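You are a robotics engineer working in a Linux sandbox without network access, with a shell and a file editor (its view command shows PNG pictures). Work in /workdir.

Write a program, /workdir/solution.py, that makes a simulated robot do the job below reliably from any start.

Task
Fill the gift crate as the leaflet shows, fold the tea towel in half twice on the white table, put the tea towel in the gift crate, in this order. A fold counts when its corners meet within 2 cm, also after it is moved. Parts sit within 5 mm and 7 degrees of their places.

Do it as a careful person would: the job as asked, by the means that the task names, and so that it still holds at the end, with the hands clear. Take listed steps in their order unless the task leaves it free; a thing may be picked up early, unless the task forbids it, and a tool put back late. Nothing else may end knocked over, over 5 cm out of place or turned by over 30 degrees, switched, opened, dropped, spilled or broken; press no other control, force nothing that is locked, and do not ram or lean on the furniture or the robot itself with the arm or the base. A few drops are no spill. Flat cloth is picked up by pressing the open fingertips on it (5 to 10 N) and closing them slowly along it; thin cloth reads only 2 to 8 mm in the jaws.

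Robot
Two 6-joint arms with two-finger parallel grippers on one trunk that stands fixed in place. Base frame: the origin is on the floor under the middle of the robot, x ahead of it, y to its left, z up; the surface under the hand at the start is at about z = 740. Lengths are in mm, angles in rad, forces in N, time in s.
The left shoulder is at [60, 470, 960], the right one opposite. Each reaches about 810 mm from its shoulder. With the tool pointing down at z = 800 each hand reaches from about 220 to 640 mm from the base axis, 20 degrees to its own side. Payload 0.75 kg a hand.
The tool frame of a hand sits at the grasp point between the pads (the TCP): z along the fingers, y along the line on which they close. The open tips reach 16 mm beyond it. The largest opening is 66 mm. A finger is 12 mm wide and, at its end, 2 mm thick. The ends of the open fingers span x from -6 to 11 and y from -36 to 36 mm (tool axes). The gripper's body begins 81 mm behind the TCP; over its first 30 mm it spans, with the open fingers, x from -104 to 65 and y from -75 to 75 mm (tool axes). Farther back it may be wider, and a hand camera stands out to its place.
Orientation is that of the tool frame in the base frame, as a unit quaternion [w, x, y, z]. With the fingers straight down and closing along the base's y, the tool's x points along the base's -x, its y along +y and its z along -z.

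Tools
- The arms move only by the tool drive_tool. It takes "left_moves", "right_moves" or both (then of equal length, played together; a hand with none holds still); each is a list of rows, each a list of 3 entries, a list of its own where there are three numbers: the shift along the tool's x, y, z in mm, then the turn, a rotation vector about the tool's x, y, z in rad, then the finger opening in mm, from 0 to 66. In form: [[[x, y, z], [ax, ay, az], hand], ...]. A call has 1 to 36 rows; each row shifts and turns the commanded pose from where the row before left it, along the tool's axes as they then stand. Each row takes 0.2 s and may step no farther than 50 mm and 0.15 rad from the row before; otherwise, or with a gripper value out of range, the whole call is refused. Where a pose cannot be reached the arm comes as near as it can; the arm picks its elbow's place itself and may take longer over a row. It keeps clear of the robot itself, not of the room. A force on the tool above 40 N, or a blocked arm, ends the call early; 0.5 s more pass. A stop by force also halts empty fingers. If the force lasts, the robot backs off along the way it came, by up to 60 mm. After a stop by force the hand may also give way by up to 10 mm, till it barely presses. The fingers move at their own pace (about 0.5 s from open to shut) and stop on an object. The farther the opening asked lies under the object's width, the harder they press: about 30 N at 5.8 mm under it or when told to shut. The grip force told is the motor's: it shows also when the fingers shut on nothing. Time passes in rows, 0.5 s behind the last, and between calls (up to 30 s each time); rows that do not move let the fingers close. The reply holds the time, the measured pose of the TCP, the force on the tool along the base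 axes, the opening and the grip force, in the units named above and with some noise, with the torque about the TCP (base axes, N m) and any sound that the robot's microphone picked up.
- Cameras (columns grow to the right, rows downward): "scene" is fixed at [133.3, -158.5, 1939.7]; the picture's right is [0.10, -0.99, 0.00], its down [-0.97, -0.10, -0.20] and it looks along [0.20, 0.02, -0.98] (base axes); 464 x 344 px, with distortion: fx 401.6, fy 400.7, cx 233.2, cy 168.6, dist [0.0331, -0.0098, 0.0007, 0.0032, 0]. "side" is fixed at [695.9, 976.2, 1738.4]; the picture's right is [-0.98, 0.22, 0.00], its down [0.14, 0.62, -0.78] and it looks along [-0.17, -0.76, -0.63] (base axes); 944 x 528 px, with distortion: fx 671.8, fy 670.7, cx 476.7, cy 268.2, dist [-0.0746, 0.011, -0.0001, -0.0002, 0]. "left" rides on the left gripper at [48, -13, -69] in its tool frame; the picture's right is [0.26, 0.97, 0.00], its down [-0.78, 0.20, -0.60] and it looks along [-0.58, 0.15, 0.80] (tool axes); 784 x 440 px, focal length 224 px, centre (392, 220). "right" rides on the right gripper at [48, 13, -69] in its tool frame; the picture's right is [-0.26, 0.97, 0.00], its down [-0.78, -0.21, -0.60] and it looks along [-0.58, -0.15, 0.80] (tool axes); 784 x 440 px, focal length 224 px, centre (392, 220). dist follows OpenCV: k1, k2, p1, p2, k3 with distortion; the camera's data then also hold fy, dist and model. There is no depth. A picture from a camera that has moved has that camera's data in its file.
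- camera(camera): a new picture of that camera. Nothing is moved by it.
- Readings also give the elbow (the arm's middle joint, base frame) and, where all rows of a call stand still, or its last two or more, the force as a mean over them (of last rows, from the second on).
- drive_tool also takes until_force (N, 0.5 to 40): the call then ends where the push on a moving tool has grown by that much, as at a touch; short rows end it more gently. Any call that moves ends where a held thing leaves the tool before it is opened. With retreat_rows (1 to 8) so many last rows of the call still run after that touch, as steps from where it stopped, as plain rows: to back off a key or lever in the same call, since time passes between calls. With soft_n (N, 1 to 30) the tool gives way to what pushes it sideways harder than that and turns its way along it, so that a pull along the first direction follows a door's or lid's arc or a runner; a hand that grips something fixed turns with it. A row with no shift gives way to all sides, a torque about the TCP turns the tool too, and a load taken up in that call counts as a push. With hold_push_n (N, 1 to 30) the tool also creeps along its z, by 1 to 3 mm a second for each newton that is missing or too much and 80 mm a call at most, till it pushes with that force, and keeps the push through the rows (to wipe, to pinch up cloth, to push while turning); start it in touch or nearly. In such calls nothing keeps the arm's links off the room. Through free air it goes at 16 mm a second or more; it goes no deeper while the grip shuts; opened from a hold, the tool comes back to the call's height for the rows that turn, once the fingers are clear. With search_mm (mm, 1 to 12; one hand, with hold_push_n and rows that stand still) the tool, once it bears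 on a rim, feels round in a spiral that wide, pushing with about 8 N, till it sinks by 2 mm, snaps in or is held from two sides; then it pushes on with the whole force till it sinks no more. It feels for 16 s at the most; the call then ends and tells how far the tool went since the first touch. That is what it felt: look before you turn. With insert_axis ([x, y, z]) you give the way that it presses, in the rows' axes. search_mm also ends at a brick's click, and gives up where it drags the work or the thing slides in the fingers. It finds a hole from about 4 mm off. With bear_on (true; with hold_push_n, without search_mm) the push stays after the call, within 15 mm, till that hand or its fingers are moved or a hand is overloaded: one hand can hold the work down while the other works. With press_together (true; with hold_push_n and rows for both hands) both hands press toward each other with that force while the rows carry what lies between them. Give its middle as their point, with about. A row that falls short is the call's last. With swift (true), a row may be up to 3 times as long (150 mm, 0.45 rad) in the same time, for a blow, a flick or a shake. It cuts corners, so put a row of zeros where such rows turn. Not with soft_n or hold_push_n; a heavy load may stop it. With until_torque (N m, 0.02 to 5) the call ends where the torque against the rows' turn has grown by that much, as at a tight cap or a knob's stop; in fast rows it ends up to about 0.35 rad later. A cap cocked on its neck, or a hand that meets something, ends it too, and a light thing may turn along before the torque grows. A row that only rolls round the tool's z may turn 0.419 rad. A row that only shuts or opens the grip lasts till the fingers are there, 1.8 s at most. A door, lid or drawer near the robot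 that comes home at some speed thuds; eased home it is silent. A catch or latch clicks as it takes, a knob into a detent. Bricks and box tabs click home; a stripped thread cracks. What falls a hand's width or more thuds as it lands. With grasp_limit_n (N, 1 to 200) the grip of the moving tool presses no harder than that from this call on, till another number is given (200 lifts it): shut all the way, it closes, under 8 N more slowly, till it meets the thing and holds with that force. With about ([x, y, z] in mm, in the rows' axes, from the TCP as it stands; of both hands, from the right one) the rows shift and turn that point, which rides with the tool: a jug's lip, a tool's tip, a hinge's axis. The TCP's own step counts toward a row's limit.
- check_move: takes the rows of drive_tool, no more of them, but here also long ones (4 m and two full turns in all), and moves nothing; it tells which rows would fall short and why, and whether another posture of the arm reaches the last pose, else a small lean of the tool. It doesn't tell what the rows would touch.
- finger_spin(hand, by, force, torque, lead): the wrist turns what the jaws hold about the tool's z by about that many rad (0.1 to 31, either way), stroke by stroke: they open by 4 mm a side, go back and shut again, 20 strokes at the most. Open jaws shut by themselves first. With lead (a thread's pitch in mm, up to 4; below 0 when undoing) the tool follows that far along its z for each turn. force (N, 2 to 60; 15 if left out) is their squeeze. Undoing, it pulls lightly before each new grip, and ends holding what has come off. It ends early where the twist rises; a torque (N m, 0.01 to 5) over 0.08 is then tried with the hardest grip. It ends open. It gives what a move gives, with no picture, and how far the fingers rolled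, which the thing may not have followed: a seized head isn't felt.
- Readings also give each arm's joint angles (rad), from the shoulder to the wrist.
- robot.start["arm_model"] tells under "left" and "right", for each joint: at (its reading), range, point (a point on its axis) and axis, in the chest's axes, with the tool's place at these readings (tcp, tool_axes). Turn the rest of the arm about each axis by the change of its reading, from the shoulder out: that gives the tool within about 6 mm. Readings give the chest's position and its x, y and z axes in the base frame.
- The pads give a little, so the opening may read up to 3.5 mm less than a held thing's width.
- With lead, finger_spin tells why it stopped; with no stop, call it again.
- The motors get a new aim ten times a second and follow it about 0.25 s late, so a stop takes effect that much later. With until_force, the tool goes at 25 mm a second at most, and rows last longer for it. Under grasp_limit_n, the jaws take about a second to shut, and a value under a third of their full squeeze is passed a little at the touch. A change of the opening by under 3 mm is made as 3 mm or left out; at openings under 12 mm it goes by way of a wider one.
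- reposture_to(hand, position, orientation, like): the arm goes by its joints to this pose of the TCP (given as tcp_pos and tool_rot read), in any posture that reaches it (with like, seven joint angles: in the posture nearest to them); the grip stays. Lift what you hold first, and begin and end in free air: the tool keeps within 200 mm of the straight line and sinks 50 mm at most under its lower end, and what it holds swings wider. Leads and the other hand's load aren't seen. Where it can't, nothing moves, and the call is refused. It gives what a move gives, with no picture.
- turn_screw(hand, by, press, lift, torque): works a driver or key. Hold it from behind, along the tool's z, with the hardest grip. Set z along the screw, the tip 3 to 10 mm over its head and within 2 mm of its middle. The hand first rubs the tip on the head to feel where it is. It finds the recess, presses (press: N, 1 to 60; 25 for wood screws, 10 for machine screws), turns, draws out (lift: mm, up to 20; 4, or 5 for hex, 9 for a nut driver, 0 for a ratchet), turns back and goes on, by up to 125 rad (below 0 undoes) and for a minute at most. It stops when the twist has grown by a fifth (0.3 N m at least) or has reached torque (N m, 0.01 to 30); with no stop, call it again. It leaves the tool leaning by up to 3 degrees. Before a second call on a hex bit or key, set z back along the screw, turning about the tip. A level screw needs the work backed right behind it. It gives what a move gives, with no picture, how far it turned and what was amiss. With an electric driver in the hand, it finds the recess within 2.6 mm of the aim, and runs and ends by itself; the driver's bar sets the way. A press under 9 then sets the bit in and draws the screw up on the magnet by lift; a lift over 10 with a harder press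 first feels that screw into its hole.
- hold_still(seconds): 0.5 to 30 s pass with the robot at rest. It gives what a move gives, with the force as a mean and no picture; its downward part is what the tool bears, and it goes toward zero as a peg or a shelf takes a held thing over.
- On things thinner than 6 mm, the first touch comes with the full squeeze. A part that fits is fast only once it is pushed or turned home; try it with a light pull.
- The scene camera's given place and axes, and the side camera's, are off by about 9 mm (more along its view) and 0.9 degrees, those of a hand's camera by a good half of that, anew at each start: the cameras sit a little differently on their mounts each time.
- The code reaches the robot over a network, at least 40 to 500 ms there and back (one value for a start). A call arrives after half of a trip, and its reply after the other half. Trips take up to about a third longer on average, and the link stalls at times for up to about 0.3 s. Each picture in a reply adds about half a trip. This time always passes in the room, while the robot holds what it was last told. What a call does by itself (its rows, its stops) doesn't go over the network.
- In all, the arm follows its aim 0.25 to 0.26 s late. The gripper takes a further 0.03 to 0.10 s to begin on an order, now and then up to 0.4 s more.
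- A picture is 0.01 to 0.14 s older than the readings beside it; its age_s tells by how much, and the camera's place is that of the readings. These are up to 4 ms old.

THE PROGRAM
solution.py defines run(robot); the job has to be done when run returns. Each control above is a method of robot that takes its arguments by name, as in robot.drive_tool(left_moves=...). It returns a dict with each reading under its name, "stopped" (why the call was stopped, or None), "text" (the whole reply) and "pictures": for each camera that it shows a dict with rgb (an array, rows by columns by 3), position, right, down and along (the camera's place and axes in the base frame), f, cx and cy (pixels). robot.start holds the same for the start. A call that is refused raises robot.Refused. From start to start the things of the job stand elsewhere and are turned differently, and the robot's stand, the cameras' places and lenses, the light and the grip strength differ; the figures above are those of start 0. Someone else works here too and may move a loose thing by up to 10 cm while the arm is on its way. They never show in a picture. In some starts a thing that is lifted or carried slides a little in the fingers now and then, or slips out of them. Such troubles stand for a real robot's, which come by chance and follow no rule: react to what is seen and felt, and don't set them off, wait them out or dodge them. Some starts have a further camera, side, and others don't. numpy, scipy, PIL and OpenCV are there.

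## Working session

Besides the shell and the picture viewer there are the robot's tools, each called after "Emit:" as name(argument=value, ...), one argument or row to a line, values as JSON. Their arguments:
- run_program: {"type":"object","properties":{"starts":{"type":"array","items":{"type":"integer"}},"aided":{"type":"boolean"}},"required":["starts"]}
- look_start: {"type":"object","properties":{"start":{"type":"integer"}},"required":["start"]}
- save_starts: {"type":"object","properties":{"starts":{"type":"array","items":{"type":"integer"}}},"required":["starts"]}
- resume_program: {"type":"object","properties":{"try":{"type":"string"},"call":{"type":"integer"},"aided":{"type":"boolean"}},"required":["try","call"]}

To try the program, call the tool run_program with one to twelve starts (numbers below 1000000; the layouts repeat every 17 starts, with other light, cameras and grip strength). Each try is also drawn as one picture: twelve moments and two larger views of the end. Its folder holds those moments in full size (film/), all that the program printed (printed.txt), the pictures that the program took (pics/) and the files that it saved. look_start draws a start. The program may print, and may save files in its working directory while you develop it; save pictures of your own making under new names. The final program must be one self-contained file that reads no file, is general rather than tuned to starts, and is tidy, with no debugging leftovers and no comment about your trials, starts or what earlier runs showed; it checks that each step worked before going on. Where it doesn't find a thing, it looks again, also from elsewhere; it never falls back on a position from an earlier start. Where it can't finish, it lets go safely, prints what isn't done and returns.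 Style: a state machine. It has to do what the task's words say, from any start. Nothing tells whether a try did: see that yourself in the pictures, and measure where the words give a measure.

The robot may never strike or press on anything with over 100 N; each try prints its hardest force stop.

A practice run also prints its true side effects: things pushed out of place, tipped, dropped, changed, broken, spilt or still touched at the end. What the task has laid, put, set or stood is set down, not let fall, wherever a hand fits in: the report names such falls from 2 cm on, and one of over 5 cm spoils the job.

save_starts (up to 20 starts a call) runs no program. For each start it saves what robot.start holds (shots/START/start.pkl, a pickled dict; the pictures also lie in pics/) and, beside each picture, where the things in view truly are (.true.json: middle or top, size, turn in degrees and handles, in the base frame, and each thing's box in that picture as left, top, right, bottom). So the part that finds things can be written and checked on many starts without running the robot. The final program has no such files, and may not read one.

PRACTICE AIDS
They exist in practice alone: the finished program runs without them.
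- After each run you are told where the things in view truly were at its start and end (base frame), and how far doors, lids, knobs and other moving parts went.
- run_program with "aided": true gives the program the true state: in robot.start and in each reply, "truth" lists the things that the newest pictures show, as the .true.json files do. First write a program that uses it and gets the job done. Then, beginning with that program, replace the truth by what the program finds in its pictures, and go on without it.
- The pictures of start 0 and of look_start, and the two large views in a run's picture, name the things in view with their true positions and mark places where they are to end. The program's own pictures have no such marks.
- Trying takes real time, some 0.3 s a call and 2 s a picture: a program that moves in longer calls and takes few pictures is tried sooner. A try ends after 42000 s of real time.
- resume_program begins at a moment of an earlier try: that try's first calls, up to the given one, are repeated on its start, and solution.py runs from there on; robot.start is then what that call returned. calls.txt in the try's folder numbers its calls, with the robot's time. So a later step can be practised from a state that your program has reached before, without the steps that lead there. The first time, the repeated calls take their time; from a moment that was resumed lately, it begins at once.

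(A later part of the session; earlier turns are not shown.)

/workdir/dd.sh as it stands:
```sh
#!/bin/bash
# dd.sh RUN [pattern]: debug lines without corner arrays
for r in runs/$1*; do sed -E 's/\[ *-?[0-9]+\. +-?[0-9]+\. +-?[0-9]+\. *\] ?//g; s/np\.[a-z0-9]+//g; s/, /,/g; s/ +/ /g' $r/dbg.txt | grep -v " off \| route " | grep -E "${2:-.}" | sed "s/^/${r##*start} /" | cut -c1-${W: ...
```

```bash
cd /workdir; cat src/e_models.py; cat tmp/fake.py; cat tmp/far.py
```

```text
# --------------------------------------------------------------------------
# The rigid things of the job: their shapes, and finding them in a picture
# --------------------------------------------------------------------------

DRIFT = np.r_[0.7, 0.7, 0.7, vec(0.2, 0.2, 0.2) * DEG]  # how far two views of a still thing may disagree


class Belief:
    """A pose, with the spread of its error in the frame `pivot`."""

    def __init__(self, T, shift, turn, pivot=None):
        self.pose, self.pivot = T, pose(T[:3, 3]) if pivot is None else pivot
        self.root = np.diag(np.r_[np.ones(3) * shift, np.ones(3) * turn])


class Model(Solid):
    """A thing that is known by its outline. Its frame lies in the middle of its foot.

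    `tones` tells for each part how it stands out from what is behind it (None: only when it lies).
    """

    def __init__(self, colour, parts, tones, members=None):
        super().__init__(*parts)
        self.colour, self.tones, self.members = colour, tones, members or [self]
        self.shown = [i for i, tone in enumerate(tones) if tone is not None]
        self.middle = self.high * UP / 2
        # On its side, with its top to the right, in a level frame under its middle.
        self.lying = pose(self.high[1] * UP, rot(math.pi / 2 * EX)) @ pose(-self.high[2] / 2 * UP)

    def alike(self, A, B):
        """Whether two poses put the thing in about the same place, with its top the same way."""
        return norm(apply(A, self.middle) - apply(B, self.middle)) < 20 and A[:3, 2] @ B[:3, 2] > 0.9

    def outline(self, view, T):
        """Edges that should show with the thing at T, and their tones."""
        edges, tones, shown = [], [], self.shown if T[2, 2] > 0.7 else range(len(self.parts))
        length = max(3.5, 7 * norm(T[:3, 3] - view.eye) / view.focal[0])
        for i in shown:
            rim = np.concatenate([pieces(a, b, length) for a, b in self.silhouette(i, apply(inv(T), view.eye))])
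            rest = view.cover([apply(T, self.parts[j]) for j in shown if j != i])
            edges.append(rim[sample(rest, view.project(apply(T, rim.mean(1)))) == 0])
            tones += [self.tones[i] if i in self.shown else ANY] * len(edges[-1])
        return np.concatenate(edges), np.reshape(tones, (-1, 3))

    def fit(self, view, guess, shift, turn, pivot=None):
        return self.refit(view, Belief(guess, shift, turn, pivot))

    def refit(self, view, belief, crate=None):
        """Fit the pose in all six ways. The result can serve as the belief for a further view.

        At the `crate`, its walls hide some edges, and what lies behind the others may be light or dark.
        """
        edges, tones = self.outline(view, belief.pose)
        if crate is not None:
            seen = ~behind_boxes(apply(inv(crate), view.eye), apply(inv(crate) @ belief.pose, edges.mean(1)), CRATE.boxes)
            edges, tones = edges[seen], tones[seen] if self.colour in LID_TONES else ANY
        pivot, root = belief.pivot, belief.root
        inside = inv(pivot) @ belief.pose
        fit = EdgeFit(view, lambda u: apply(pivot @ twist(root @ u) @ inside, edges), tones, np.ones(6))
        fit.root = np.linalg.cholesky(root @ np.linalg.inv(np.eye(6) + fit.info / 6) @ root.T + np.diag(DRIFT ** 2))
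        fit.x, fit.info = root @ fit.x, np.linalg.inv(root).T @ fit.info @ np.linalg.inv(root)
        fit.pose, fit.pivot, fit.size = pivot @ twist(fit.x) @ inside, pivot, (self.high - self.low).max()
        fit.model = self
        fit.merit = fit.score * min(1, 0.3 + self.filled(view, fit.pose)) if fit.share else 0.0
        return fit

    def filled(self, view, T):
        """How much of the thing's place in the picture has its colour."""
        if self.colour is None:
            return 1.0
        plain = [apply(T, part) for part, tone in zip(self.parts, self.tones) if tone is None and T[2, 2] < 0.7]
        inside = view.cover([apply(T, self.parts[i]) for i in self.shown]) > view.hidden | view.cover(plain)
        return float(view.likeness(self.colour, inside).sum() / (inside.sum() + 3))


def sweep(view, image, probes, low, high, yaws, count, cell=4.0):
    """Level poses in an area at which the image is higher at each probe's first point than at its second."""
    border = math.ceil(np.hypot(probes[..., 0], probes[..., 1]).max() / cell) + 1
    layers = {z: view.read(image, floor_plan(vec(*low) - border * cell, vec(*high) + border * cell, cell, TABLE + z))
              for z in np.unique(probes[..., 2])}

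    def around(point):
        i, j = np.round(point[:2] / cell).astype(int)
        return layers[point[2]][border + i:i - border, border + j:j - border]
    scores = np.array([sum(np.fmax(np.minimum(around(a) - around(b), 1), 0)
                           for a, b in np.dstack([apply(level((0, 0, 0), yaw), probes)[..., :2], probes[..., 2]]))
                       for yaw in yaws])
    peaks = np.argwhere((scores == ndimage.maximum_filter(scores, 9)) & (scores > 0.2 * len(probes)))
    found = []
    for k, i, j in peaks[np.argsort(-scores[tuple(peaks.T)])][:300]:
        T = level((low[0] + i * cell, low[1] + j * cell, TABLE), yaws[k])
        if len(found) < count and all(norm(gap(T, other) * (1, 1, 1, 60, 60, 60)) > 20 for other in found):
            found.append(T)
    return found


def rectangle(lo, hi, z):
    """The four sides of a level rectangle, anticlockwise."""
    c = [(lo[0], lo[1], z), (hi[0], lo[1], z), (hi[0], hi[1], z), (lo[0], hi[1], z)]
    return list(zip(c, c[1:] + c[:1]))


class Crate(Model):
    """The crate's y axis points toward the bays of the jars."""

    OUTER, INNER, RIM, FLOOR, SLOT, SOCKET_TOP = 133.0, 125.0, 40.0, 6.0, 68.0, 34.0
    SOCKETS = {"spoon": (-108, 86.5), "dipper": (-108, 115.5)}
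    BAYS = {"red": (-67.75, 98.6), "purple": (-13.25, 98.6), "yellow": (41.25, 98.6), "green": (96.2, 98.6)}

    def __init__(self):
        o, i = self.OUTER, self.INNER
        self.edges, self.edge_tones = np.zeros((0, 2, 3)), np.zeros((0, 3))
        self.lines(rectangle((-o, -o), (o, o), self.RIM), 22, ANY)
        self.lines(rectangle((-o, -o), (o, o), 1), 44, ANY)
        self.lines(rectangle((-i, -i), (i, i), self.RIM), 21, DARKER)
        self.walls = len(self.edges)
        self.boxes = [((-o, -o, 0), (o, -i, self.RIM)), ((-o, i, 0), (o, o, self.RIM)),
                      ((-o, -o, 0), (-i, o, self.RIM)), ((i, -o, 0), (o, o, self.RIM))]
        for x in -95 + 54.5 * np.arange(4):
            self.boxes.append(((x - 1.6, 75, 0), (x + 1.6, i, 28)))
            self.lines(rectangle(*self.boxes[-1], 28)[1::2], 17, LIGHTER)
        for x, y in itertools.product((-i, i - 7), (self.SLOT - 8.5, self.SLOT + 3.5)):
            self.boxes.append(((x, y, 0), (x + 7, y + 5, 38)))
            self.lines(rectangle(*self.boxes[-1], 38), 10, LIGHTER)
        for place in self.SOCKETS.values():
            self.lines(arc(at_height(place, self.SOCKET_TOP), 9, 10), 9, LIGHTER)
            self.lines(arc(at_height(place, self.SOCKET_TOP - 1), 4.1, 6), 9, DARKER)
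        super().__init__("wood", [box(*corners) for corners in self.boxes], [ANY] * 4)

    def lines(self, lines, length, tone):
        edges = np.concatenate([pieces(a, b, length) for a, b in lines])
        self.edges = np.concatenate([self.edges, edges])
        self.edge_tones = np.vstack([self.edge_tones, np.tile(tone, (len(edges), 1))])

    def outline(self, view, T):
        seen = ~behind_boxes(apply(inv(T), view.eye), self.edges.mean(1), self.boxes)
        return self.edges[seen], self.edge_tones[seen]


BROWNER = 0.6 * DARKER + 0.6 * WARMER
LID_TONES = {"red": vec(0.9, -0.9, -0.2), "purple": vec(-0.2, -0.9, 0.9),
             "yellow": vec(0.3, 0.7, -1.0), "green": vec(-1.2, 1.2, -0.2)}
SHAFT = cylinder(3.5, 0, 75, 12)

CRATE = Crate()
JARS = {colour: Model(colour, [cylinder(21.5, 44, 57, 32), cylinder(22.5, 0, 44)], [tone, None])
        for colour, tone in LID_TONES.items()}
DIVIDER = Model("wood", [box((-124, -3, 0), (124, 3, 42))], [BROWNER])
BLOCK = Model("wood", [box((-45, -22, 0), (45, 22, 18))], [BROWNER])
SPOON = Model(None, [SHAFT, ellipsoid((10.2, 2, 16.2), 88)], [DARKER, ANY])
DIPPER = Model("cream", [SHAFT, cylinder(9.5, 75, 97)], [ANY] * 2)
HOLDER = Model("wood", [box((-45, -18, 0), (45, 18, 12))] + [cylinder(9, 12, 40) + x * EX for x in (-28, 28)],
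               [WARMER] * 3)


def printed(*corners):
    """A patch on the leaflet, its corners given to the right of its middle and up from its foot."""
    return [up * unit((0.51, 0, 1)) + vec(depth, -right, 0) for right, up in corners for depth in (0, 0.5)]


# The leaflet with its stand, and the lower row of its pictures, which no shelf hides.
LEAFLET = Model("wood", [[(x, y, z) for x, z in ((-2, 0), (134, 268), (195, 0)) for y in (-212, 212)],
                         printed((83, 14), (185, 14), (185, 118), (83, 118)),
                         printed((-62, 28), (38, 12), (62, 95), (-38, 108)),
                         printed((-183, 22), (-103, 8), (-88, 70), (-163, 82))], [None] + [BROWNER] * 3)


def joined(*members):
    """One model of several, each given with its pose."""
    return Model("wood", [apply(T, part) for model, T in members for part in model.parts],
                 [tone for model, _ in members for tone in model.tones], [model for model, _ in members])


IN_BLOCK, IN_HOLDER = pose(6 * UP), {"spoon": pose((-28, 0, 12)), "dipper": pose((28, 0, 12))}
DIVIDER_IN_BLOCK = joined((BLOCK, pose()), (DIVIDER, IN_BLOCK))
FULL_HOLDER = joined((HOLDER, pose()), (SPOON, IN_HOLDER["spoon"]), (DIPPER, IN_HOLDER["dipper"]))
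DIPPER_IN_HOLDER = joined((HOLDER, pose()), (DIPPER, IN_HOLDER["dipper"]))


def best_fit(view, model, guesses, shift, turn, least=0.5):
    """The best of the fits from some guesses, or None if none shows enough of the thing."""
    best = None
    for guess in guesses:
        fit = model.fit(view, guess, shift, turn)
        worth = fit.merit * min(1, 2 * fit.used.mean())
        if worth > least:
            best, least = fit, worth
    return best


def brownness(view):
    return (view.shades @ vec(2.2, -0.5, -3.2)) * (1 - view.likeness("red"))


def find_crate(view, low, high):
    side = [[(t, 129, Crate.RIM), (t, 119, Crate.RIM)] for t in np.linspace(-110, 110, 9)]
    probes = np.concatenate([apply(level((0, 0, 0), k * math.pi / 2), side) for k in range(4)]).round()
    guesses = sweep(view, 7 * view.shades.mean(-1), probes, low, high, np.arange(0, 90, 2) * DEG, 6, 3.0)
    return best_fit(view, CRATE, guesses, 6, 0.03, 0.36)


def find_jar(jar, view, low, high):
    probes = np.array([[r * toward(a) + 54 * UP for r in (inner, 33)]
                       for a in np.arange(12) * math.pi / 6 for inner in (7, 16)])
    guesses = sweep(view, view.likeness(jar.colour), probes, low, high, [0], 6)
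    return best_fit(view, jar, guesses, (5, 5, 3), 0.02)


def find_divider(view, low, high, model=DIVIDER_IN_BLOCK):
    probes = np.array([[(x, 0, 32), (x, y, 32)] for x in (-115, -95, -75, -55, 55, 75, 95, 115) for y in (-26, 26)]
                      + [[(x, y, 18), (x, 3 * y, 18)] for x in (-30, 0, 30) for y in (-14, 14)], float)
    guesses = sweep(view, brownness(view), probes, low, high, np.arange(-90, 90, 3) * DEG, 8)
    return best_fit(view, model, guesses, (8, 8, 5), (0.03, 0.03, 0.05))


def find_lying(model, view, low, high):
    across, along = model.high[0], model.high[2] / 2
    probes = [[(side * max(across - 8, 0), share * along), (side * (across + 11), share * along)]
              for side in (-1, 1) for share in (-0.8, -0.3, 0.3, 0.8)]
    probes += [[(share * across, side * (along - 6)), (share * across, side * (along + 11))]
               for side in (-1, 1) for share in np.linspace(-0.7, 0.7, 1 + 2 * round(across / 30)) * (across > 15)]
    probes = np.dstack([probes, np.full((len(probes), 2), round(model.high[1]))])
    image = -1.5 * view.shades.min(-1)
    if model.colour in LID_TONES:
        image = 0.3 * np.minimum(image, 2) + 3 * view.likeness(model.colour)
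    guesses = sweep(view, image, probes, low, high, np.arange(-90, 90, 3 if across > 100 else 10) * DEG, 8)
    guesses = [T @ level((0, 0, 0), yaw) @ model.lying for T in guesses for yaw in (0, math.pi)]
    return best_fit(view, model, guesses, (7, 7, 3), (0.05, 0.05, 0.12), 0.4)


def find_leaflet(view, low, high):
    pairs = [((inner, up), (outer, up)) for inner, outer in ((172, 198), (96, 70), (25, 66), (-40, -74), (-160, -196))
             for up in (35, 55)] + [((right, 32), (right, 2)) for right in (-125, 10, 105, 165)]
    probes = np.array([printed(*pair)[::2] for pair in pairs]).round()
    guesses = sweep(view, brownness(view), probes, (540, low[1]), high, np.arange(-21, 22, 3) * DEG, 5)
    return best_fit(view, LEAFLET, guesses, (6, 6, 3), (0.01, 0.02, 0.03))


def find_holder(view, low, high, model=FULL_HOLDER):
    probes = np.array([[(x, y, 10), (x, 4 * y, 10)] for x in (-36, 0, 36) for y in (-8, 8)]
                      + [[(x, 0, 10), (1.6 * x, 0, 10)] for x in (-38, 38)]
                      + [[(x, 0, z), (x + d, 0, z)] for x in (-28, 28) for z in (60, 98) for d in (-20, 20)], float)
    guesses = sweep(view, brownness(view), probes, low, high, np.arange(-90, 90, 12) * DEG, 8)
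    guesses = [T @ level((0, 0, 0), yaw) for T in guesses for yaw in (0, math.pi)]
    return best_fit(view, model, guesses, (6, 6, 4), (0.03, 0.03, 0.12))
"dry run of the whole job against a kinematic stand-in (no pictures): tests planning and code paths"
exec(open('exp/v2.py').read()); exec(open('exp/dev.py').read())
import time,traceback,sys,os
LAY=pickle.load(open('tmp/lay.pkl','rb'));LF=pickle.load(open('tmp/leaf.pkl','rb'))
LF[1]=dict(centre=(779,146,873),yaw=-90);LF[10]=dict(centre=(737,65,873),yaw=-87)
V='-v' in sys.argv
def dbg(*a):
    if V or a[0] in (os.environ.get('SHOW','').split(',')) or a[0] in ('TROUBLE','trail','site','set aside','slide','block to','unreachable','HIT','  scoop'): print('  ',*a)
def checkpoint(j): dbg('==',j.state.name)
gaps=seat_err=stack=lambda *a:0
class F: pass
class RB:
    Refused=type("R",(Exception,),{})
    truth={}
    def camera(s,camera): pass
import os
if os.environ.get('EXP'): exec(open(os.environ['EXP']).read())
def go(s):
    global LOG,own
    LOG=r=RB();r.start,th=load(0);job=Job(r);b=job.bench;l=LAY[s];th=load(s)[1];r.truth={'tea towel':0};r.rows=0
    def run(*paths,**o):
        n=max((len(p.rows) for p in paths),default=0);r.rows+=n+4;worst=99
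        for i in range(n):
            for p in paths:
                if not p.rows: continue
                a=p.arm;old=a.command;a.command,a.opening,a.aim,a.trim,a.play=p.rows[min(i,len(p.rows)-1)];a.joints=a.aim;a.reading=a.links(a.aim)[2]
                g=gap(old,a.command);assert norm(g[:3])<150 and norm(g[3:])<.45,g
                a.width=max(a.opening,r.w.get(a,8 if job.state.name in('MAKE_ROOM','RETURN_CRATE') else 2))
                c=clearance(hand(round(a.width)),a.pose,b.things(job.packer.part)+[(hand(round(b.other(a).width)),b.other(a).pose),(ROOM,pose(-12*UP))],5)
                worst=min(worst,c)
                if c<0 and V: print('     hit',a.side,i,n,round(c),a.pose[:3,3].round(),[k for k,o in enumerate(b.things(job.packer.part)+[(hand(round(b.other(a).width)),b.other(a).pose)]) if clearance(hand(round(a.width)),a.pose,[o],5)<0])
        if worst<-3.5: dbg('HIT',job.state.name,round(worst),job.packer.part and job.packer.part.name)
    r.w={};b.run=run
    def look(arm=None,alone=False):
        v=F();v.arm=arm;v.hidden=0;v.cover=lambda *a:0;return v
    b.look=look;b.check_load=b.look_at_crate=b.follow_crate=lambda *a:None
    ci=job.packer.close_in
    def close_in(arm,part,grip,*a): r.w[arm]=grip.width;return ci(arm,part,grip,*a)
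    job.packer.close_in=close_in;job.packer.sight=lambda arm,part,belief,m:belief
    pd=job.packer.put_down
    def put_down(*a): pd(*a);r.w={}
    job.packer.put_down=put_down
    def cp(*a): r.w={};return True
    job.packer.seated=cp;job.packer.sighting=lambda *a:(0,0)
    b.marks[CRATE]=b.survey.landmark(l['C']);t=LF[s];b.fixtures={HOLDER:l['H'],LEAFLET:level(at_height(t['centre'],740),(t['yaw']+90)*DEG)@pose((-96,0,0)),BLOCK:l['B']}
    t=th['white table_top']['top'];b.edges=(t[0]-310,t[1]+445);c=np.array(th['tea towel']['corners']);c[:,2]=740;b.heap=[(Solid(np.vstack([c,(c+c.mean(0))/2+55*UP])),pose())]
    for p in b.parts: p.pose=l['B']@IN_BLOCK if p.name=='divider' else l['H']@IN_HOLDER[p.name] if p.name in IN_HOLDER else l[p.name]
    f=job.folder
    def patch(v):
        n=job.state.name;S=f.site
        if n=='LIFT_TOWEL' and CYCLES[0]==2: return f.place[:3,3]+np.array([(0,0,0),(1,1,0)])
        if n=='LIFT_TOWEL': return np.vstack([c,c*.9+.1*c.mean(0)])
        if n=='TAKE_EDGE': return np.array([S+(5,35,0),S+(5,140,0)])
        if n=='SECOND_FOLD' and f.yaws: X=tips(b.left)[0]+215;return np.array([(X,S[1],740),(X,S[1]+100,740)])
        if n=='SPREAD': return np.array([S+(5,0,0),S+(5,100,0)])
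        if n=='CHECK_FIRST': return apply(f.place,np.array([(x,y,0) for x in (-105,105) for y in (-150,150)]))
        if n=='CHECK_SECOND': return apply(f.place,np.array([(x,y,0) for x in (-75,75) for y in (-105,105)]))
        return np.array([k.tip+d*EX for k in f.corners for d in (0,150)])
    f.patch=patch;b.towel_points=lambda v,area=None,*a,**k:np.tile(b.crate[:3,3],(400,1)) if area is None else np.tile(np.r_[np.mean(area,0),745],(400,1))
    def own(): return np.zeros((1,3))
    b.on_towel=lambda v,p:(p[...,0]>1e9) if p.shape[0]<20 else (np.indices(p.shape[:2])[0]>43)&(np.indices(p.shape[:2])[1]<25)
    f.corner_in=lambda v,e,*a:(e,True);globals()['checked_corner']=lambda v,c,*a:(.1,c);CYCLES[0]=0 if '-2' in sys.argv else 5;CYCLES[1]=1
    f.lowest_in=lambda a,g:((a.pose@a.seat)[:3,3],tips(b.other(a))+(30,-20,-(380+10*(s%8))))
    job.state=State.NEXT_PART
    if '-t' in sys.argv:
        for p in b.parts: p.packed=p.checked=True
    if '-l' in sys.argv:
        rng=np.random.default_rng(s);np0=job.packer.next_part;job.filled=lambda:State.DONE
        def nxt():
            st=np0();p=job.packer.part
            while p is not None:
                T=level((rng.uniform(290,620),rng.uniform(-450,-0) if 'jar' in p.name else rng.uniform(-300,330),740),rng.uniform(0,6.28))@p.model.lying
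                if at_floor(b.free_space(b.things(p)+b.heap),apply(T,p.model.points)).min()>3: p.pose=T;print('  >',p.name,apply(T,p.model.high*UP/2)[:2].round(),round(heading(T[:3,2])/DEG),round(time.time()-t0));break
            return st
        job.packer.next_part=nxt
        def resc(): p=job.packer.part;p.arm=None;p.packed=p.checked=True;r.w={};job.mishaps.clear();[setattr(a,'width',66) for a in b.arms];return State.NEXT_PART
        job.packer.rescue_part=resc
    b.park();t0=time.time()
    try: job.run()
    except Exception: print(traceback.format_exc(limit=-3))
    print(s,job.state.name,'sim',r.rows//5,'cpu',round(time.time()-t0),flush=True)
for s in [int(a) for a in sys.argv[1:] if a[0]!='-'] or range(17): go(s)
exec(open('exp/v2.py').read()); exec(open('exp/dev.py').read())
def dbg(*a): pass
class RB:
    Refused=type("R",(Exception,),{})
r=RB();r.start,th=load(0);job=Job(r);b=job.bench
b.marks[CRATE]=b.survey.landmark(level((394,-293,740),-89*DEG));b.edges=(270,445)
p=[p for p in b.parts if 'yellow' in p.name][0];g=[p for p in b.parts if 'green' in p.name][0];g.pose=level((739,-212,740))
for xy in ((804,-391),(780,-391),(830,-391),(810,-250),(790,-150),(800,-560)):
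    p.pose=level((*xy,740));w=job.packer.ways(b.right,p,p.pose)
    print(xy,round(norm((p.pose[:3,3]-b.right.shoulder)[:2])),[(round(c,1),gs(gr)) for c,gr,T in w])
```

```bash
cd /workdir; cat src/c_arm.py | sed -n 1,217p
```

```text
# --------------------------------------------------------------------------
# The arms: kinematics, shape, and the error between reading and true pose
# --------------------------------------------------------------------------

OPEN = 66.0
TIP = vec(3, 0, 16)  # middle of the fingertips in the tool frame
PADS = pose(TIP - 6 * UP)  # where the pads bear on a rigid thing
FLANGE = np.array([[0.0, 0, 1], [0, 1, 0], [-1, 0, 0]])

# One finger in the tool frame, y counted from its pad: straight edges and convex parts.
FINGER_EDGES = [((-2.1, 0.33, 14.7), (-23.6, 6.3, -44.7)), ((7.0, 0.1, 17.95), (-0.2, 0.0, 17.7)),
                ((14.9, 14.75, -12.0), (8.9, 2.35, 17.2)), ((8.0, 2.2, -21.9), (11.3, 4.2, -39.6)),
                ((11.5, 5.9, -50.95), (2.0, 6.2, -50.75))]
FINGER_PARTS = [
    [(8, 0, 18), (-1, 0, 18), (9, 2, 17), (-1, 2, 17), (15, 15, -12), (-12, 15, -12),
     (19, 4, -37), (20, 24, -37), (-26, 7, -50), (-26, 25, -50)],
    [(x, y, z) for x, z in ((20, -36), (28, -44), (30, -50), (19, -80), (-26, -50), (-26, -80)) for y in (5, 27)]]
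# The rest of the hand: rail, housing, camera and wrist.
PALM_PARTS = [box((-32, -75, -111), (24, 75, -81)),
              [(x, y, z) for x, z in ((-104, -97), (-114, -119), (-68, -138), (-32, -134), (-32, -108))
               for y in (-25, 25)],
              box((24, -22, -92), (65, 22, -68)), box((-38, -38, -220), (38, 38, -111))]
PALM = np.vstack(PALM_PARTS)

# Joint zeros, place and tilt of the arm's foot, and the camera's seat: how far each may be off.
ARM_SPREAD = np.r_[vec(0.8, 0.7, 0.7, 2.5, 1.8, 2.5) * DEG, 7, 7, 7, vec(0.15, 0.15) * DEG,
                   3.5, 3.5, 3.5, vec(0.35, 0.35, 0.35) * DEG]
# How far each joint trails its command, and what a stretched arm adds to that.
FRICTION = vec(2.4, 4.0, 6.6, 3.0, 4.0, 1.8) / 1000
STRETCH_FRICTION = vec(0, 9.7, 0, 0, 0, 0) / 1000
STRETCH_SAG = vec(0, 17, 11, 0, 0, 0) / 1000


class Arm:
    def __init__(self, side, start):
        model = start["arm_model"][side]
        self.side = side
        self.outward = 1 if side == "left" else -1
        self.signs = vec(-self.outward, 1, 1, -self.outward, 1, -self.outward)
        points = np.array(model["point"])
        self.shoulder = points[1] + start["chest position"]
        self.upper, self.fore = norm(points[3] - points[1]), norm(points[5] - points[3])
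        self.length = norm(model["tcp"] - points[5])
        self.limits = np.delete(np.array(model["range"]), 2, 0)
        at = np.delete(model["at"], 2) * self.signs
        elbow = points[3] - points[1]
        self.crook = math.atan2(elbow @ toward(at[0]), elbow[2]) - at[1]
        self.error = np.zeros(len(ARM_SPREAD))
        self.read(start)
        self.seat = inv(self.reading) @ camera_pose(start["pictures"][side])
        self.opening = min(self.width, OPEN)
        self.rest()

    def rest(self):
        """Take it that the arm is told to stay where it is."""
        self.command, self.aim = self.reading, self.solve(self.reading)
        self.trim, self.play = np.zeros(6), np.zeros(6)

    def read(self, reply):
        w, x, y, z = reply[self.side + "_tool_rot"]
        self.reading = pose(reply[self.side + "_tcp_pos"], Rotation.from_quat([x, y, z, w]).as_matrix())
        self.joints = np.delete(reply[self.side + "_joint angles"], 2) * self.signs
        self.force = np.array(reply[self.side + "_force"])
        self.width, self.grasp = reply[self.side + "_width"], reply[self.side + "_grasp_force"]

    def links(self, q):
        """Elbow, wrist and tool pose for joint angles."""
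        R = rot(q[0] * UP)
        elbow = self.shoulder + R @ rot((q[1] + self.crook) * EY)[:, 2] * self.upper
        R = R @ rot((q[1] + q[2] - math.pi / 2) * EY)
        wrist = elbow + R[:, 0] * self.fore
        R = R @ rot(q[3] * EX) @ rot(q[4] * EY)
        return elbow, wrist, pose(wrist + R[:, 0] * self.length, R @ rot(q[5] * EX) @ FLANGE)

    def solve(self, T):
        """Joint angles for a tool pose as it is read, or for the nearest one in reach."""
        w = T[:3, 3] - T[:3, 2] * self.length - self.shoulder
        d, rise = min(max(norm(w), 100), self.upper + self.fore - 1), math.asin(w[2] / norm(w))
        lift = rise + math.acos((self.upper ** 2 + d * d - self.fore ** 2) / (2 * self.upper * d))
        pitch = math.acos((self.fore ** 2 + d * d - self.upper ** 2) / (2 * self.fore * d)) - rise
        M = (rot(heading(w) * UP) @ rot(pitch * EY)).T @ T[:3, :3] @ FLANGE.T
        return vec(heading(w), math.pi / 2 - lift - self.crook, pitch + lift + self.crook,
                   math.atan2(M[1, 0], -M[2, 0]), math.acos(min(1, M[0, 0])), math.atan2(M[0, 1], M[0, 2]))

    def foot(self, error):
        return pose(self.shoulder) @ twist(np.r_[error[6:11], 0]) @ pose(-self.shoulder)

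    def deviation(self, q, error):
        """The motion that takes the pose read at these joint angles to the true one."""
        return self.foot(error) @ self.links(q + error[:6])[2] @ inv(self.links(q)[2])

    def joints_for(self, T):
        """The joint readings with which the tool is truly at T."""
        return self.solve(inv(self.foot(self.error)) @ T) - self.error[:6]

    def pose_at(self, q):
        return self.foot(self.error) @ self.links(q + self.error[:6])[2]

    def strain(self, T):
        """How awkward it is to hold the tool at T; infinite where it is out of easy reach."""
        spare = self.upper + self.fore - norm(T[:3, 3] - T[:3, 2] * self.length - self.shoulder - self.error[6:9])
        if not 8 < spare < 470:
            return math.inf
        q = self.joints_for(T)
        if q[4] < 0.22 or (q < self.limits[:, 0] + 0.04).any() or (q > self.limits[:, 1] - 0.04).any():
            return math.inf
        return 3 * ramp(spare, 90, 8) ** 2 + 2 * ramp(q[4], 0.7, 0.22) ** 2 + (q[3] / 2) ** 2 + (q[5] / 3) ** 4

    def between(self, A, B, step, eased=False):
        """Poses after A up to B, about `step` mm apart, with the joints turning evenly and no hump on the way."""
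        q0, q1 = self.joints_for(A), self.joints_for(B)

        def at(s):
            T = self.pose_at(q0 + (q1 - q0) * s)
            return shifted(T, (A[2, 3] + (B[2, 3] - A[2, 3]) * s - T[2, 3]) * UP)
        track = [at(s) for s in np.linspace(0, 1, 7)]
        effort = 6 * max(max(norm(g[:3]), 300 * norm(g[3:])) for g in map(gap, track, track[1:]))
        pace = np.ones(math.ceil(effort / step + 0.01))
        pace = np.r_[0.4, pace, 0.4] if eased else pace
        return [at(s) for s in pace.cumsum() / pace.sum()]

    @property
    def pose(self):
        return self.deviation(self.joints, self.error) @ self.reading

    @property
    def goal(self):
        """The true pose that the arm was last sent to."""
        return self.pose_at(self.aim)

    @property
    def camera(self):
        return nudged(self.seat, self.error[11:])

    def parts(self):
        """Convex parts of the whole arm as it stands."""
        elbow, wrist, _ = self.links(self.joints)
        cube, T = box((-36,) * 3, (36,) * 3), self.pose
        return ([apply(T, part) for part in fingers(FINGER_PARTS, self.width) + PALM_PARTS]
                + [np.vstack([elbow + cube, end + cube]) for end in (wrist, self.shoulder)])


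def fingers(shapes, width):
    """Shapes of one finger, placed for both fingers at an opening."""
    return [(np.array(shape) + EY * width / 2) * (1, side, 1) for side in (-1, 1) for shape in shapes]


@functools.lru_cache(None)
def hand(opening):
    return Solid(*fingers(FINGER_PARTS, opening), *PALM_PARTS)


class Path:
    """Rows for one arm, given as true poses. Each joint is led by as much as its friction holds it back."""

    def __init__(self, arm):
        self.arm, self.rows = arm, []
        self.end, self.opening = arm.goal, arm.opening
        self.trim, self.play, self.wanted = arm.trim, arm.play, arm.aim + arm.trim

    def add(self, T):
        arm = self.arm
        aim = arm.joints_for(T)
        self.play = np.clip(self.play + (aim + self.trim - self.wanted) / 0.0008, -1, 1)
        self.end, self.wanted = T, aim + self.trim
        stretch = norm((T[:3, 3] - 100 * T[:3, 2] - arm.shoulder)[:2]) / 500
        lead = self.play * (FRICTION + stretch * STRETCH_FRICTION) - stretch * STRETCH_SAG
        self.rows.append((arm.links(self.wanted + lead)[2], self.opening, aim, self.trim, self.play))
        return self

    def correct(self, gain=1.0, height=True):
        """Make up for what the arm stands off its goal; with height false, only sideways."""
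        arm = self.arm
        goal = arm.goal if height else pose(at_height(arm.goal[:3, 3], arm.pose[2, 3]), arm.goal[:3, :3])
        self.trim = np.clip(self.trim + gain * (arm.joints_for(goal) - arm.joints_for(arm.pose)), -0.05, 0.05)
        return self

    def open(self, opening):
        """Set the opening for the rows that follow."""
        self.opening = float(np.clip(opening, 0, OPEN))
        return self

    def wait(self, rows):
        for _ in range(rows):
            self.add(self.end)
        return self

    def line(self, T, step=40.0, rows=None):
        """Straight to T, at most `step` mm a row. A correction fades on the way."""
        first, way = self.end, gap(self.end, T)
        rows = rows or math.ceil(max(norm(way[:3]) / step, norm(way[3:]) / min(0.13, step / 150), 1))
        for i in range(rows):
            self.trim = self.trim * (1 - 0.8 * ramp(norm(way[:3]), 70, 130)) ** (1 / rows)
            self.add(nudged(first, way * (i + 1) / rows))
        return self

    def glide(self, T, point, rows):
        """To T with a point of the tool going straight, and the joints turning about evenly."""
        q0, q1, begin, end = *map(self.arm.joints_for, (self.end, T)), apply(self.end, point), apply(T, point)
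        for s in np.arange(1, rows + 1) / rows:
            turned = self.arm.pose_at(q0 + (q1 - q0) * s)
            self.trim = self.trim * (1 - 0.8 * ramp(norm(end - begin), 70, 130)) ** (1 / rows)
            self.add(shifted(turned, begin + (end - begin) * s - apply(turned, point)))
        return self

    def by(self, d, step=40.0):
        return self.line(shifted(self.end, d), step)

    def swing(self, T, step=100.0):
        """To T with all joints turning evenly."""
        track, trim = self.arm.between(self.end, T, step, eased=True), self.trim
        for i, place in enumerate(track, 1):
            self.trim = trim * (1 - i / len(track))
            self.add(place)
        return self
```

```bash
cd /workdir; cat tmp/se2.py; python tmp/se2.py runs/061_* runs/062_* 2>&1 | cut -c1-230 | head -90
```

```text
"true seat errors at the first slide, after each slide, and at the end"
import sys,glob,re,pickle,numpy as np,math
exec(open('exp/v2.py').read()); exec(open('exp/dev.py').read())
parts=leaflet_parts()
class L: truth={}
LOG=L
for d in sorted(sum([glob.glob('runs/%s*'%a) for a in sys.argv[1:]],[])):
    txt=open(d+'/dbg.txt').read()
    marks={}
    for m in re.finditer(r'\[(\d+) \d+s\] (slide \[(.*?)\]|CYCLE \d|turned spoon|END|== RETURN_CRATE|== MAKE_ROOM)',txt):
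        if m[3] or not m[2].startswith('=='): marks.setdefault(int(m[1]),'slide%4d'%norm(vec(*map(float,m[3].split()))) if m[3] else m[2][:9].ljust(9))
    f=open(d+'/log.pkl','rb');L.truth={};last=None;print(d[5:])
    while True:
        try: n,name,kw,r,t=pickle.load(f)
        except Exception: break
        for t in r.get('truth') or []: L.truth[t['name']+('_top' if 'top' in t else '')]=t
        if n in marks:
            E=[seat_err(p) for p in parts]
            s=' '.join(('%s:%.1f'%(p.name[0],norm(e[:3]-(0,0,-.5)))+('/y%d'%wrap(e[3],180) if p.name=='spoon' else '')+('/t%d'%e[4] if e[4]>3 else '')) for p,e in zip(parts,E))
            if s!=last: print('   %4d %s %s'%(n,marks[n],s))
            last=s
```

```bash
cd /workdir; W=240 ./dd.sh 061 '^.{0,12}(slide|turn spoon|turned spoon|NOT SEATED|END|== RETURN|== MAKE_ROOM|STOWED)' | head -150
```

```text
377 [325 496s] == MAKE_ROOM
377 [617 1086s] STOWED L2 (1,-14,1) L3 (-11,-15,2) L4 (-2,-13,10) max 18
378 [299 430s] == MAKE_ROOM
378 [303 434s] slide [ 0. -112.13 0. ] 92.04 [424.0,-262.0,760.0]
378 [313 459s] slide [0.31 0.96 0. ] 92.04 [425.0,-373.0,760.0]
378 [313 459s] turn spoon True [-2.6 -2.6 0.1 1. 3. ]
378 [319 468s] turned spoon [-2.6 -2.6 0.1 1. 3. ]
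378 [331 484s] NOT SEATED
378 [400 554s] NOT SEATED
378 [441 609s] == MAKE_ROOM
378 [638 955s] STOWED L2 (7,-7,1) L3 (3,9,0) L4 (1,8,4) max 16
378 [941 1491s] STOWED L2 (3,-7,1) L3 (-8,9,7) L4 (-8,-4,15) max 20
378 [958 1515s] NOT SEATED
378 [985 1552s] == RETURN_CRATE
378 [989 1556s] slide [-1.18 93.51 0. ] 91.48 [425.0,-373.0,760.0]
378 [999 1581s] slide [-2.3 3.51 0. ] 91.48 [427.0,-284.0,760.0]
378 [999 1581s] turn spoon True [-1. 0.4 0.1 2. 0. ]
379 [287 401s] == MAKE_ROOM
379 [291 406s] slide [ 0. -192.02 0. ] -172.96 [415.0,-190.0,760.0]
379 [302 441s] slide [ 6.19 -2.94 0. ] -172.96 [410.0,-379.0,760.0]
379 [302 441s] turn spoon True [-1.3 -0.5 0.1 3. 0. ]
379 [308 450s] turned spoon [-1.3 -0.5 0.1 0. 0. ]
379 [333 484s] NOT SEATED
379 [378 547s] == MAKE_ROOM
379 [642 1028s] STOWED L2 (-15,-17,-2) L3 (-40,-31,-2) L4 (-39,-35,16) max 54
379 [937 1562s] STOWED L2 (-1,3,4) L3 (-20,-12,2) L4 (-20,-18,3) max 28
379 [971 1608s] == RETURN_CRATE
379 [975 1612s] slide [ 3.63 172.98 0. ] -171.99 [410.0,-379.0,760.0]
379 [986 1646s] slide [-1.84 -2.44 0. ] -174.44 [417.0,-205.0,760.0]
379 [986 1646s] turn spoon True [-0.5 0.3 0.1 -1. 0. ]
379 [992 1656s] turned spoon [-0.6 -0.7 0.1 0. 0. ]
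380 [300 359s] == MAKE_ROOM
380 [612 874s] STOWED L2 (5,4,2) L3 (-1,5,8) L4 (8,-10,19) max 22
382 [298 381s] == MAKE_ROOM
382 [302 386s] slide [ 0. -71.09 0. ] -102.07 [439.0,-319.0,760.0]
382 [312 406s] slide [ 4.61 -5.44 0. ] -100.5 [435.0,-385.0,760.0]
382 [312 406s] turn spoon True [-0.7 -0.1 0.1 0. 0. ]
382 [318 415s] turned spoon [-0.7 -0.1 0.1 -1. 0. ]
382 [348 454s] == MAKE_ROOM
382 [616 917s] STOWED L2 (1,-8,1) L3 (-18,9,0) L4 (6,-1,22) max 34
383 [493 618s] == MAKE_ROOM
385 [337 373s] == MAKE_ROOM
385 [341 377s] slide [ 0. -179.88 0. ] 87.65 [418.0,-194.0,760.0]
385 [352 407s] slide [-1.64 -5.43 0. ] 87.65 [419.0,-367.0,760.0]
385 [352 407s] turn spoon True [ 2.4 -0.9 0.1 62. 4. ]
385 [358 415s] turned spoon [ 0.4 -1. 0.1 0. 1. ]
385 [371 430s] NOT SEATED
385 [783 893s] NOT SEATED
386 [526 750s] == MAKE_ROOM
386 [530 755s] slide [ 0. -118.89 0. ] 85.36 [421.0,-258.0,760.0]
386 [540 779s] slide [-0.86 -0.37 0. ] 85.36 [423.0,-377.0,760.0]
386 [540 779s] turn spoon True [-0.9 -0.7 0.1 0. 0. ]
386 [546 788s] turned spoon [-0.7 -2.7 0.1 1. 2. ]
386 [554 798s] NOT SEATED
386 [566 810s] NOT SEATED
386 [702 982s] NOT SEATED
386 [742 1034s] == MAKE_ROOM
386 [944 1378s] STOWED L2 (7,0,1) L3 (8,0,4) L4 (17,-13,10) max 23
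387 [164 200s] NOT SEATED
387 [229 280s] NOT SEATED
387 [427 500s] == MAKE_ROOM
387 [624 837s] STOWED L2 (8,1,1) L3 (24,17,0) L4 (23,4,8) max 29
389 [322 436s] NOT SEATED
389 [935 1277s] == MAKE_ROOM
389 [939 1282s] slide [ 0. -213.04 0. ] 9.83 [462.0,-174.0,760.0]
389 [951 1319s] slide [-4.23 -4.09 0. ] 9.84 [466.0,-383.0,760.0]
389 [951 1319s] turn spoon True [ 2.8 2.1 -15.9 -46. 57. ]
389 [957 1328s] turned spoon [ 2.8 2.1 -15.9 -46. 57. ]
389 [969 1343s] NOT SEATED
390 [308 358s] == MAKE_ROOM
390 [312 362s] slide [ 0. -113.92 0. ] -88.89 [398.0,-275.0,760.0]
390 [322 386s] slide [-0.59 0.82 0. ] -88.89 [395.0,-390.0,760.0]
390 [322 386s] turn spoon True [-1.1 -0.6 0.1 2. 0. ]
390 [328 394s] turned spoon [ 1.9 -0.7 0.1 0. 3. ]
390 [358 429s] NOT SEATED
390 [397 477s] == MAKE_ROOM
390 [731 1026s] STOWED L2 (7,-35,0) L3 (6,-13,4) L4 (12,-28,17) max 35
```

```bash
cd /workdir; cat tmp/uw3.py; cat src/a_geom.py | sed -n 1,177p
```

```text
exec(open('tmp/uw2.py').read())
def loadcase(f):
    d,name,ih,g,X=pickle.load(open(f,'rb'));part=next(p for p in PARTS if p.name==name);part.grip=part.grips[g];part.in_hand=ih;W=[]
    for l,r,*rest in X:
        vs=[]
        for q in (l,r):
            v=View.__new__(View);v.__dict__.update(q);v.rgb=v.rgb.astype(np.float32);v.__dict__['shades']=q['shades'].astype(np.float32);vs.append(v)
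        W.append((*vs,*rest))
    return d,part,W
def anchored(part,tool,ih):
    grip=part.grip.tool@PADS;slip=gap(PADS,ih@grip)*(1,0,1,0,1,0);return tool@nudged(PADS,slip)@inv(grip)
def chain(part,belief,views,C,gate=True):
    m=[]
    for v in views:
        fit=part.model.refit(v,belief,C);m.append(fit.merit)
        if not gate or fit.merit>0.35+0.35*ramp(norm(fit.x[3:]),0.06,0.14): belief=fit
    return belief,m
def V0(part,l,r,tool,C,st):
    b,m=chain(part,Belief(anchored(part,tool,st['ih']),(2,.6,2),(.015,.05,.015),tool@PADS),(l,r) if part.name=='divider' else (r,l),C);st['ih']=inv(tool)@b.pose;return b.pose,m
def evaluate(Vs,pat='tmp/uc_[sd][pi][op]*',verbose=True):
    E={V.__name__:[] for V in Vs}
    for f in sorted(glob.glob(pat)):
        d,part,W=loadcase(f);line=''
        for V in Vs:
            st={'ih':part.in_hand,'k':0,'first':part.in_hand};es=[]
            for l,r,tool,C,mid,tilt,n in W:
                T,m=V(part,l,r,tool,C,st);st['k']+=1
                e=apply(inv(C)@T,part.model.middle)-mid;es.append((norm(e[:2]),e[2],math.acos(min(1,T[2,2]))/DEG-tilt,np.mean(m[-2:]),*e[:2]))
            E[V.__name__]+=es[1:4];es=np.array(es);k=min(len(es)-1,1)
            line+=' | %4.1f %4.1f %4.1f %.2f max %4.1f'%(*es[k,:4],es[1:,0].max() if len(es)>1 else 0)
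        if verbose: print(d[-3:],part.name[:3],line,flush=True)
    for k,e in E.items(): e=np.array(e);print(k,'xy rms %.2f p90 %.2f  z mean %.2f sd %.2f tilt rms %.2f merit %.2f'%(np.sqrt((e[:,0]**2).mean()),np.percentile(e[:,0],90),e[:,1].mean(),e[:,1].std(),np.sqrt((e[:,2]**2).mean()),e[:,3].mean()))
import collections
import contextlib
import copy
import enum
import functools
import itertools
import math
import re

import cv2
import numpy as np
from scipy import ndimage
from scipy.interpolate import CubicHermiteSpline
from scipy.spatial import ConvexHull
from scipy.spatial.transform import Rotation

cv2.setNumThreads(1)

# --------------------------------------------------------------------------
# Geometry. Poses are 4x4 matrices, lengths mm, angles rad.
# --------------------------------------------------------------------------

DEG = math.pi / 180
EX, EY, UP = np.eye(3)
TOOL_DOWN = np.diag([-1.0, 1.0, -1.0])


def vec(*v):
    return np.array(v, float)


def norm(v):
    return float(np.linalg.norm(v))


def unit(v):
    v = np.asarray(v, float)
    return v / (np.linalg.norm(v, axis=-1, keepdims=True) + 1e-12)


def wrap(angle, period=2 * math.pi):
    return (angle + period / 2) % period - period / 2


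def ramp(x, zero, one):
    return np.clip((x - zero) / (one - zero), 0, 1)


def heading(v):
    return math.atan2(v[1], v[0])


def toward(angle):
    return vec(math.cos(angle), math.sin(angle), 0)


def at_height(p, z):
    return vec(p[0], p[1], z)


def rot(v):
    return cv2.Rodrigues(np.asarray(v, float))[0]


def rotvec(R):
    return Rotation.from_matrix(R).as_rotvec()


def pose(p=(0, 0, 0), R=np.eye(3)):
    T = np.eye(4)
    T[:3, :3], T[:3, 3] = R, p
    return T


def level(p, yaw=0.0):
    return pose(p, rot(yaw * UP))


def twist(x):
    return pose(x[:3], rot(x[3:6]))


def inv(T):
    return pose(-T[:3, :3].T @ T[:3, 3], T[:3, :3].T)


def apply(T, points):
    return np.asarray(points, float) @ T[:3, :3].T + T[:3, 3]


def shifted(T, d):
    return pose(T[:3, 3] + d, T[:3, :3])


def nudged(T, x):
    """T shifted by x[:3] and turned about its own origin by x[3:], both in base axes."""
    return pose(T[:3, 3] + x[:3], rot(x[3:6]) @ T[:3, :3])


def gap(A, B):
    """The nudge that takes A to B."""
    return np.r_[B[:3, 3] - A[:3, 3], rotvec(B[:3, :3] @ A[:3, :3].T)]


def downward(yaw, lean=0.0, lean_to=None):
    """Tool axes: fingers down, camera looking toward yaw, tips leaning toward lean_to."""
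    lean_to = yaw if lean_to is None else lean_to
    return rot(-lean * toward(lean_to + math.pi / 2)) @ rot(yaw * UP) @ TOOL_DOWN


def tool_yaw(T):
    """The yaw that `downward` takes to give these axes."""
    R = T[:3, :3] @ TOOL_DOWN
    return math.atan2(R[1, 0] - R[0, 1], R[0, 0] + R[1, 1])


def box(lo, hi):
    return np.array(list(itertools.product(*zip(lo, hi))), float)


def cylinder(radius, low, high, sides=16):
    ring = [radius * (1 + 3.3 / sides ** 2) * toward(2 * math.pi * i / sides) for i in range(sides)]
    return np.array([p + z * UP for z in (low, high) for p in ring])


def ellipsoid(radii, height):
    rings = [cylinder(math.cos(a), math.sin(a), -math.sin(a), 12) for a in vec(11, 33, 55, 77) * DEG]
    return np.vstack(rings) * radii + height * UP


def pieces(a, b, length):
    """The line from a to b cut into short edges, as an array (n, 2, 3)."""
    a, b = np.asarray(a, float), np.asarray(b, float)
    p = np.linspace(a, b, max(1, round(norm(b - a) / length)) + 1)
    return np.stack([p[:-1], p[1:]], 1)


class Solid:
    """Convex parts, each given by its corners."""

    def __init__(self, *parts):
        self.parts = [np.asarray(part, float) for part in parts]
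        self.planes, self.ridges, self.flanks = [], [], []
        for part in self.parts:
            hull = ConvexHull(part)
            bends = [(i, j, k) for (i, k), j in np.ndenumerate(hull.neighbors)
                     if i < j and hull.equations[i, :3] @ hull.equations[j, :3] < 0.9999]
            self.planes.append(np.unique(hull.equations.round(4), axis=0))
            self.ridges.append(np.array([part[np.delete(hull.simplices[i], k)] for i, _, k in bends]))
            self.flanks.append(np.array([hull.equations[[i, j]] for i, j, _ in bends]))
        points = np.vstack(self.parts + [pieces(a, b, max(9, norm(b - a) / 30))[:, 0] for a, b in np.concatenate(self.ridges)])
        self.points = points[np.unique((points / 4).round(), axis=0, return_index=True)[1]]
        self.low, self.high = points.min(0), points.max(0)

    def silhouette(self, index, eye):
        """The edges that bound a part as seen from the eye, each with the part on its left."""
        facing = self.flanks[index] @ np.r_[eye, 1] > 0
        edges = self.ridges[index][facing[:, 0] != facing[:, 1]]
        side = np.cross(edges[:, 0] - eye, edges[:, 1] - eye) @ (self.parts[index].mean(0) - eye)
        return np.where(side[:, None, None] < 0, edges, edges[:, ::-1])

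    def distance(self, points, far):
        """How near some points come, up to `far`; below zero where they are inside."""
        points = points[((points > self.low - abs(far)) & (points < self.high + abs(far))).all(1)]
        if not len(points):
            return far
        return min(far, *((planes[:, :3] @ points.T + planes[:, 3:]).max(0).min() for planes in self.planes))


def clearance(solid, T, others, far=30.0):
    """The gap between a solid at T and other solids with their poses, up to `far`."""
    for other, place in others:
        relative = inv(place) @ T
        points = apply(relative, solid.points)
        if (points.min(0) < other.high + abs(far)).all() and (points.max(0) > other.low - abs(far)).all():
            far = solid.distance(apply(inv(relative), other.points), other.distance(points, far))
    return far
```

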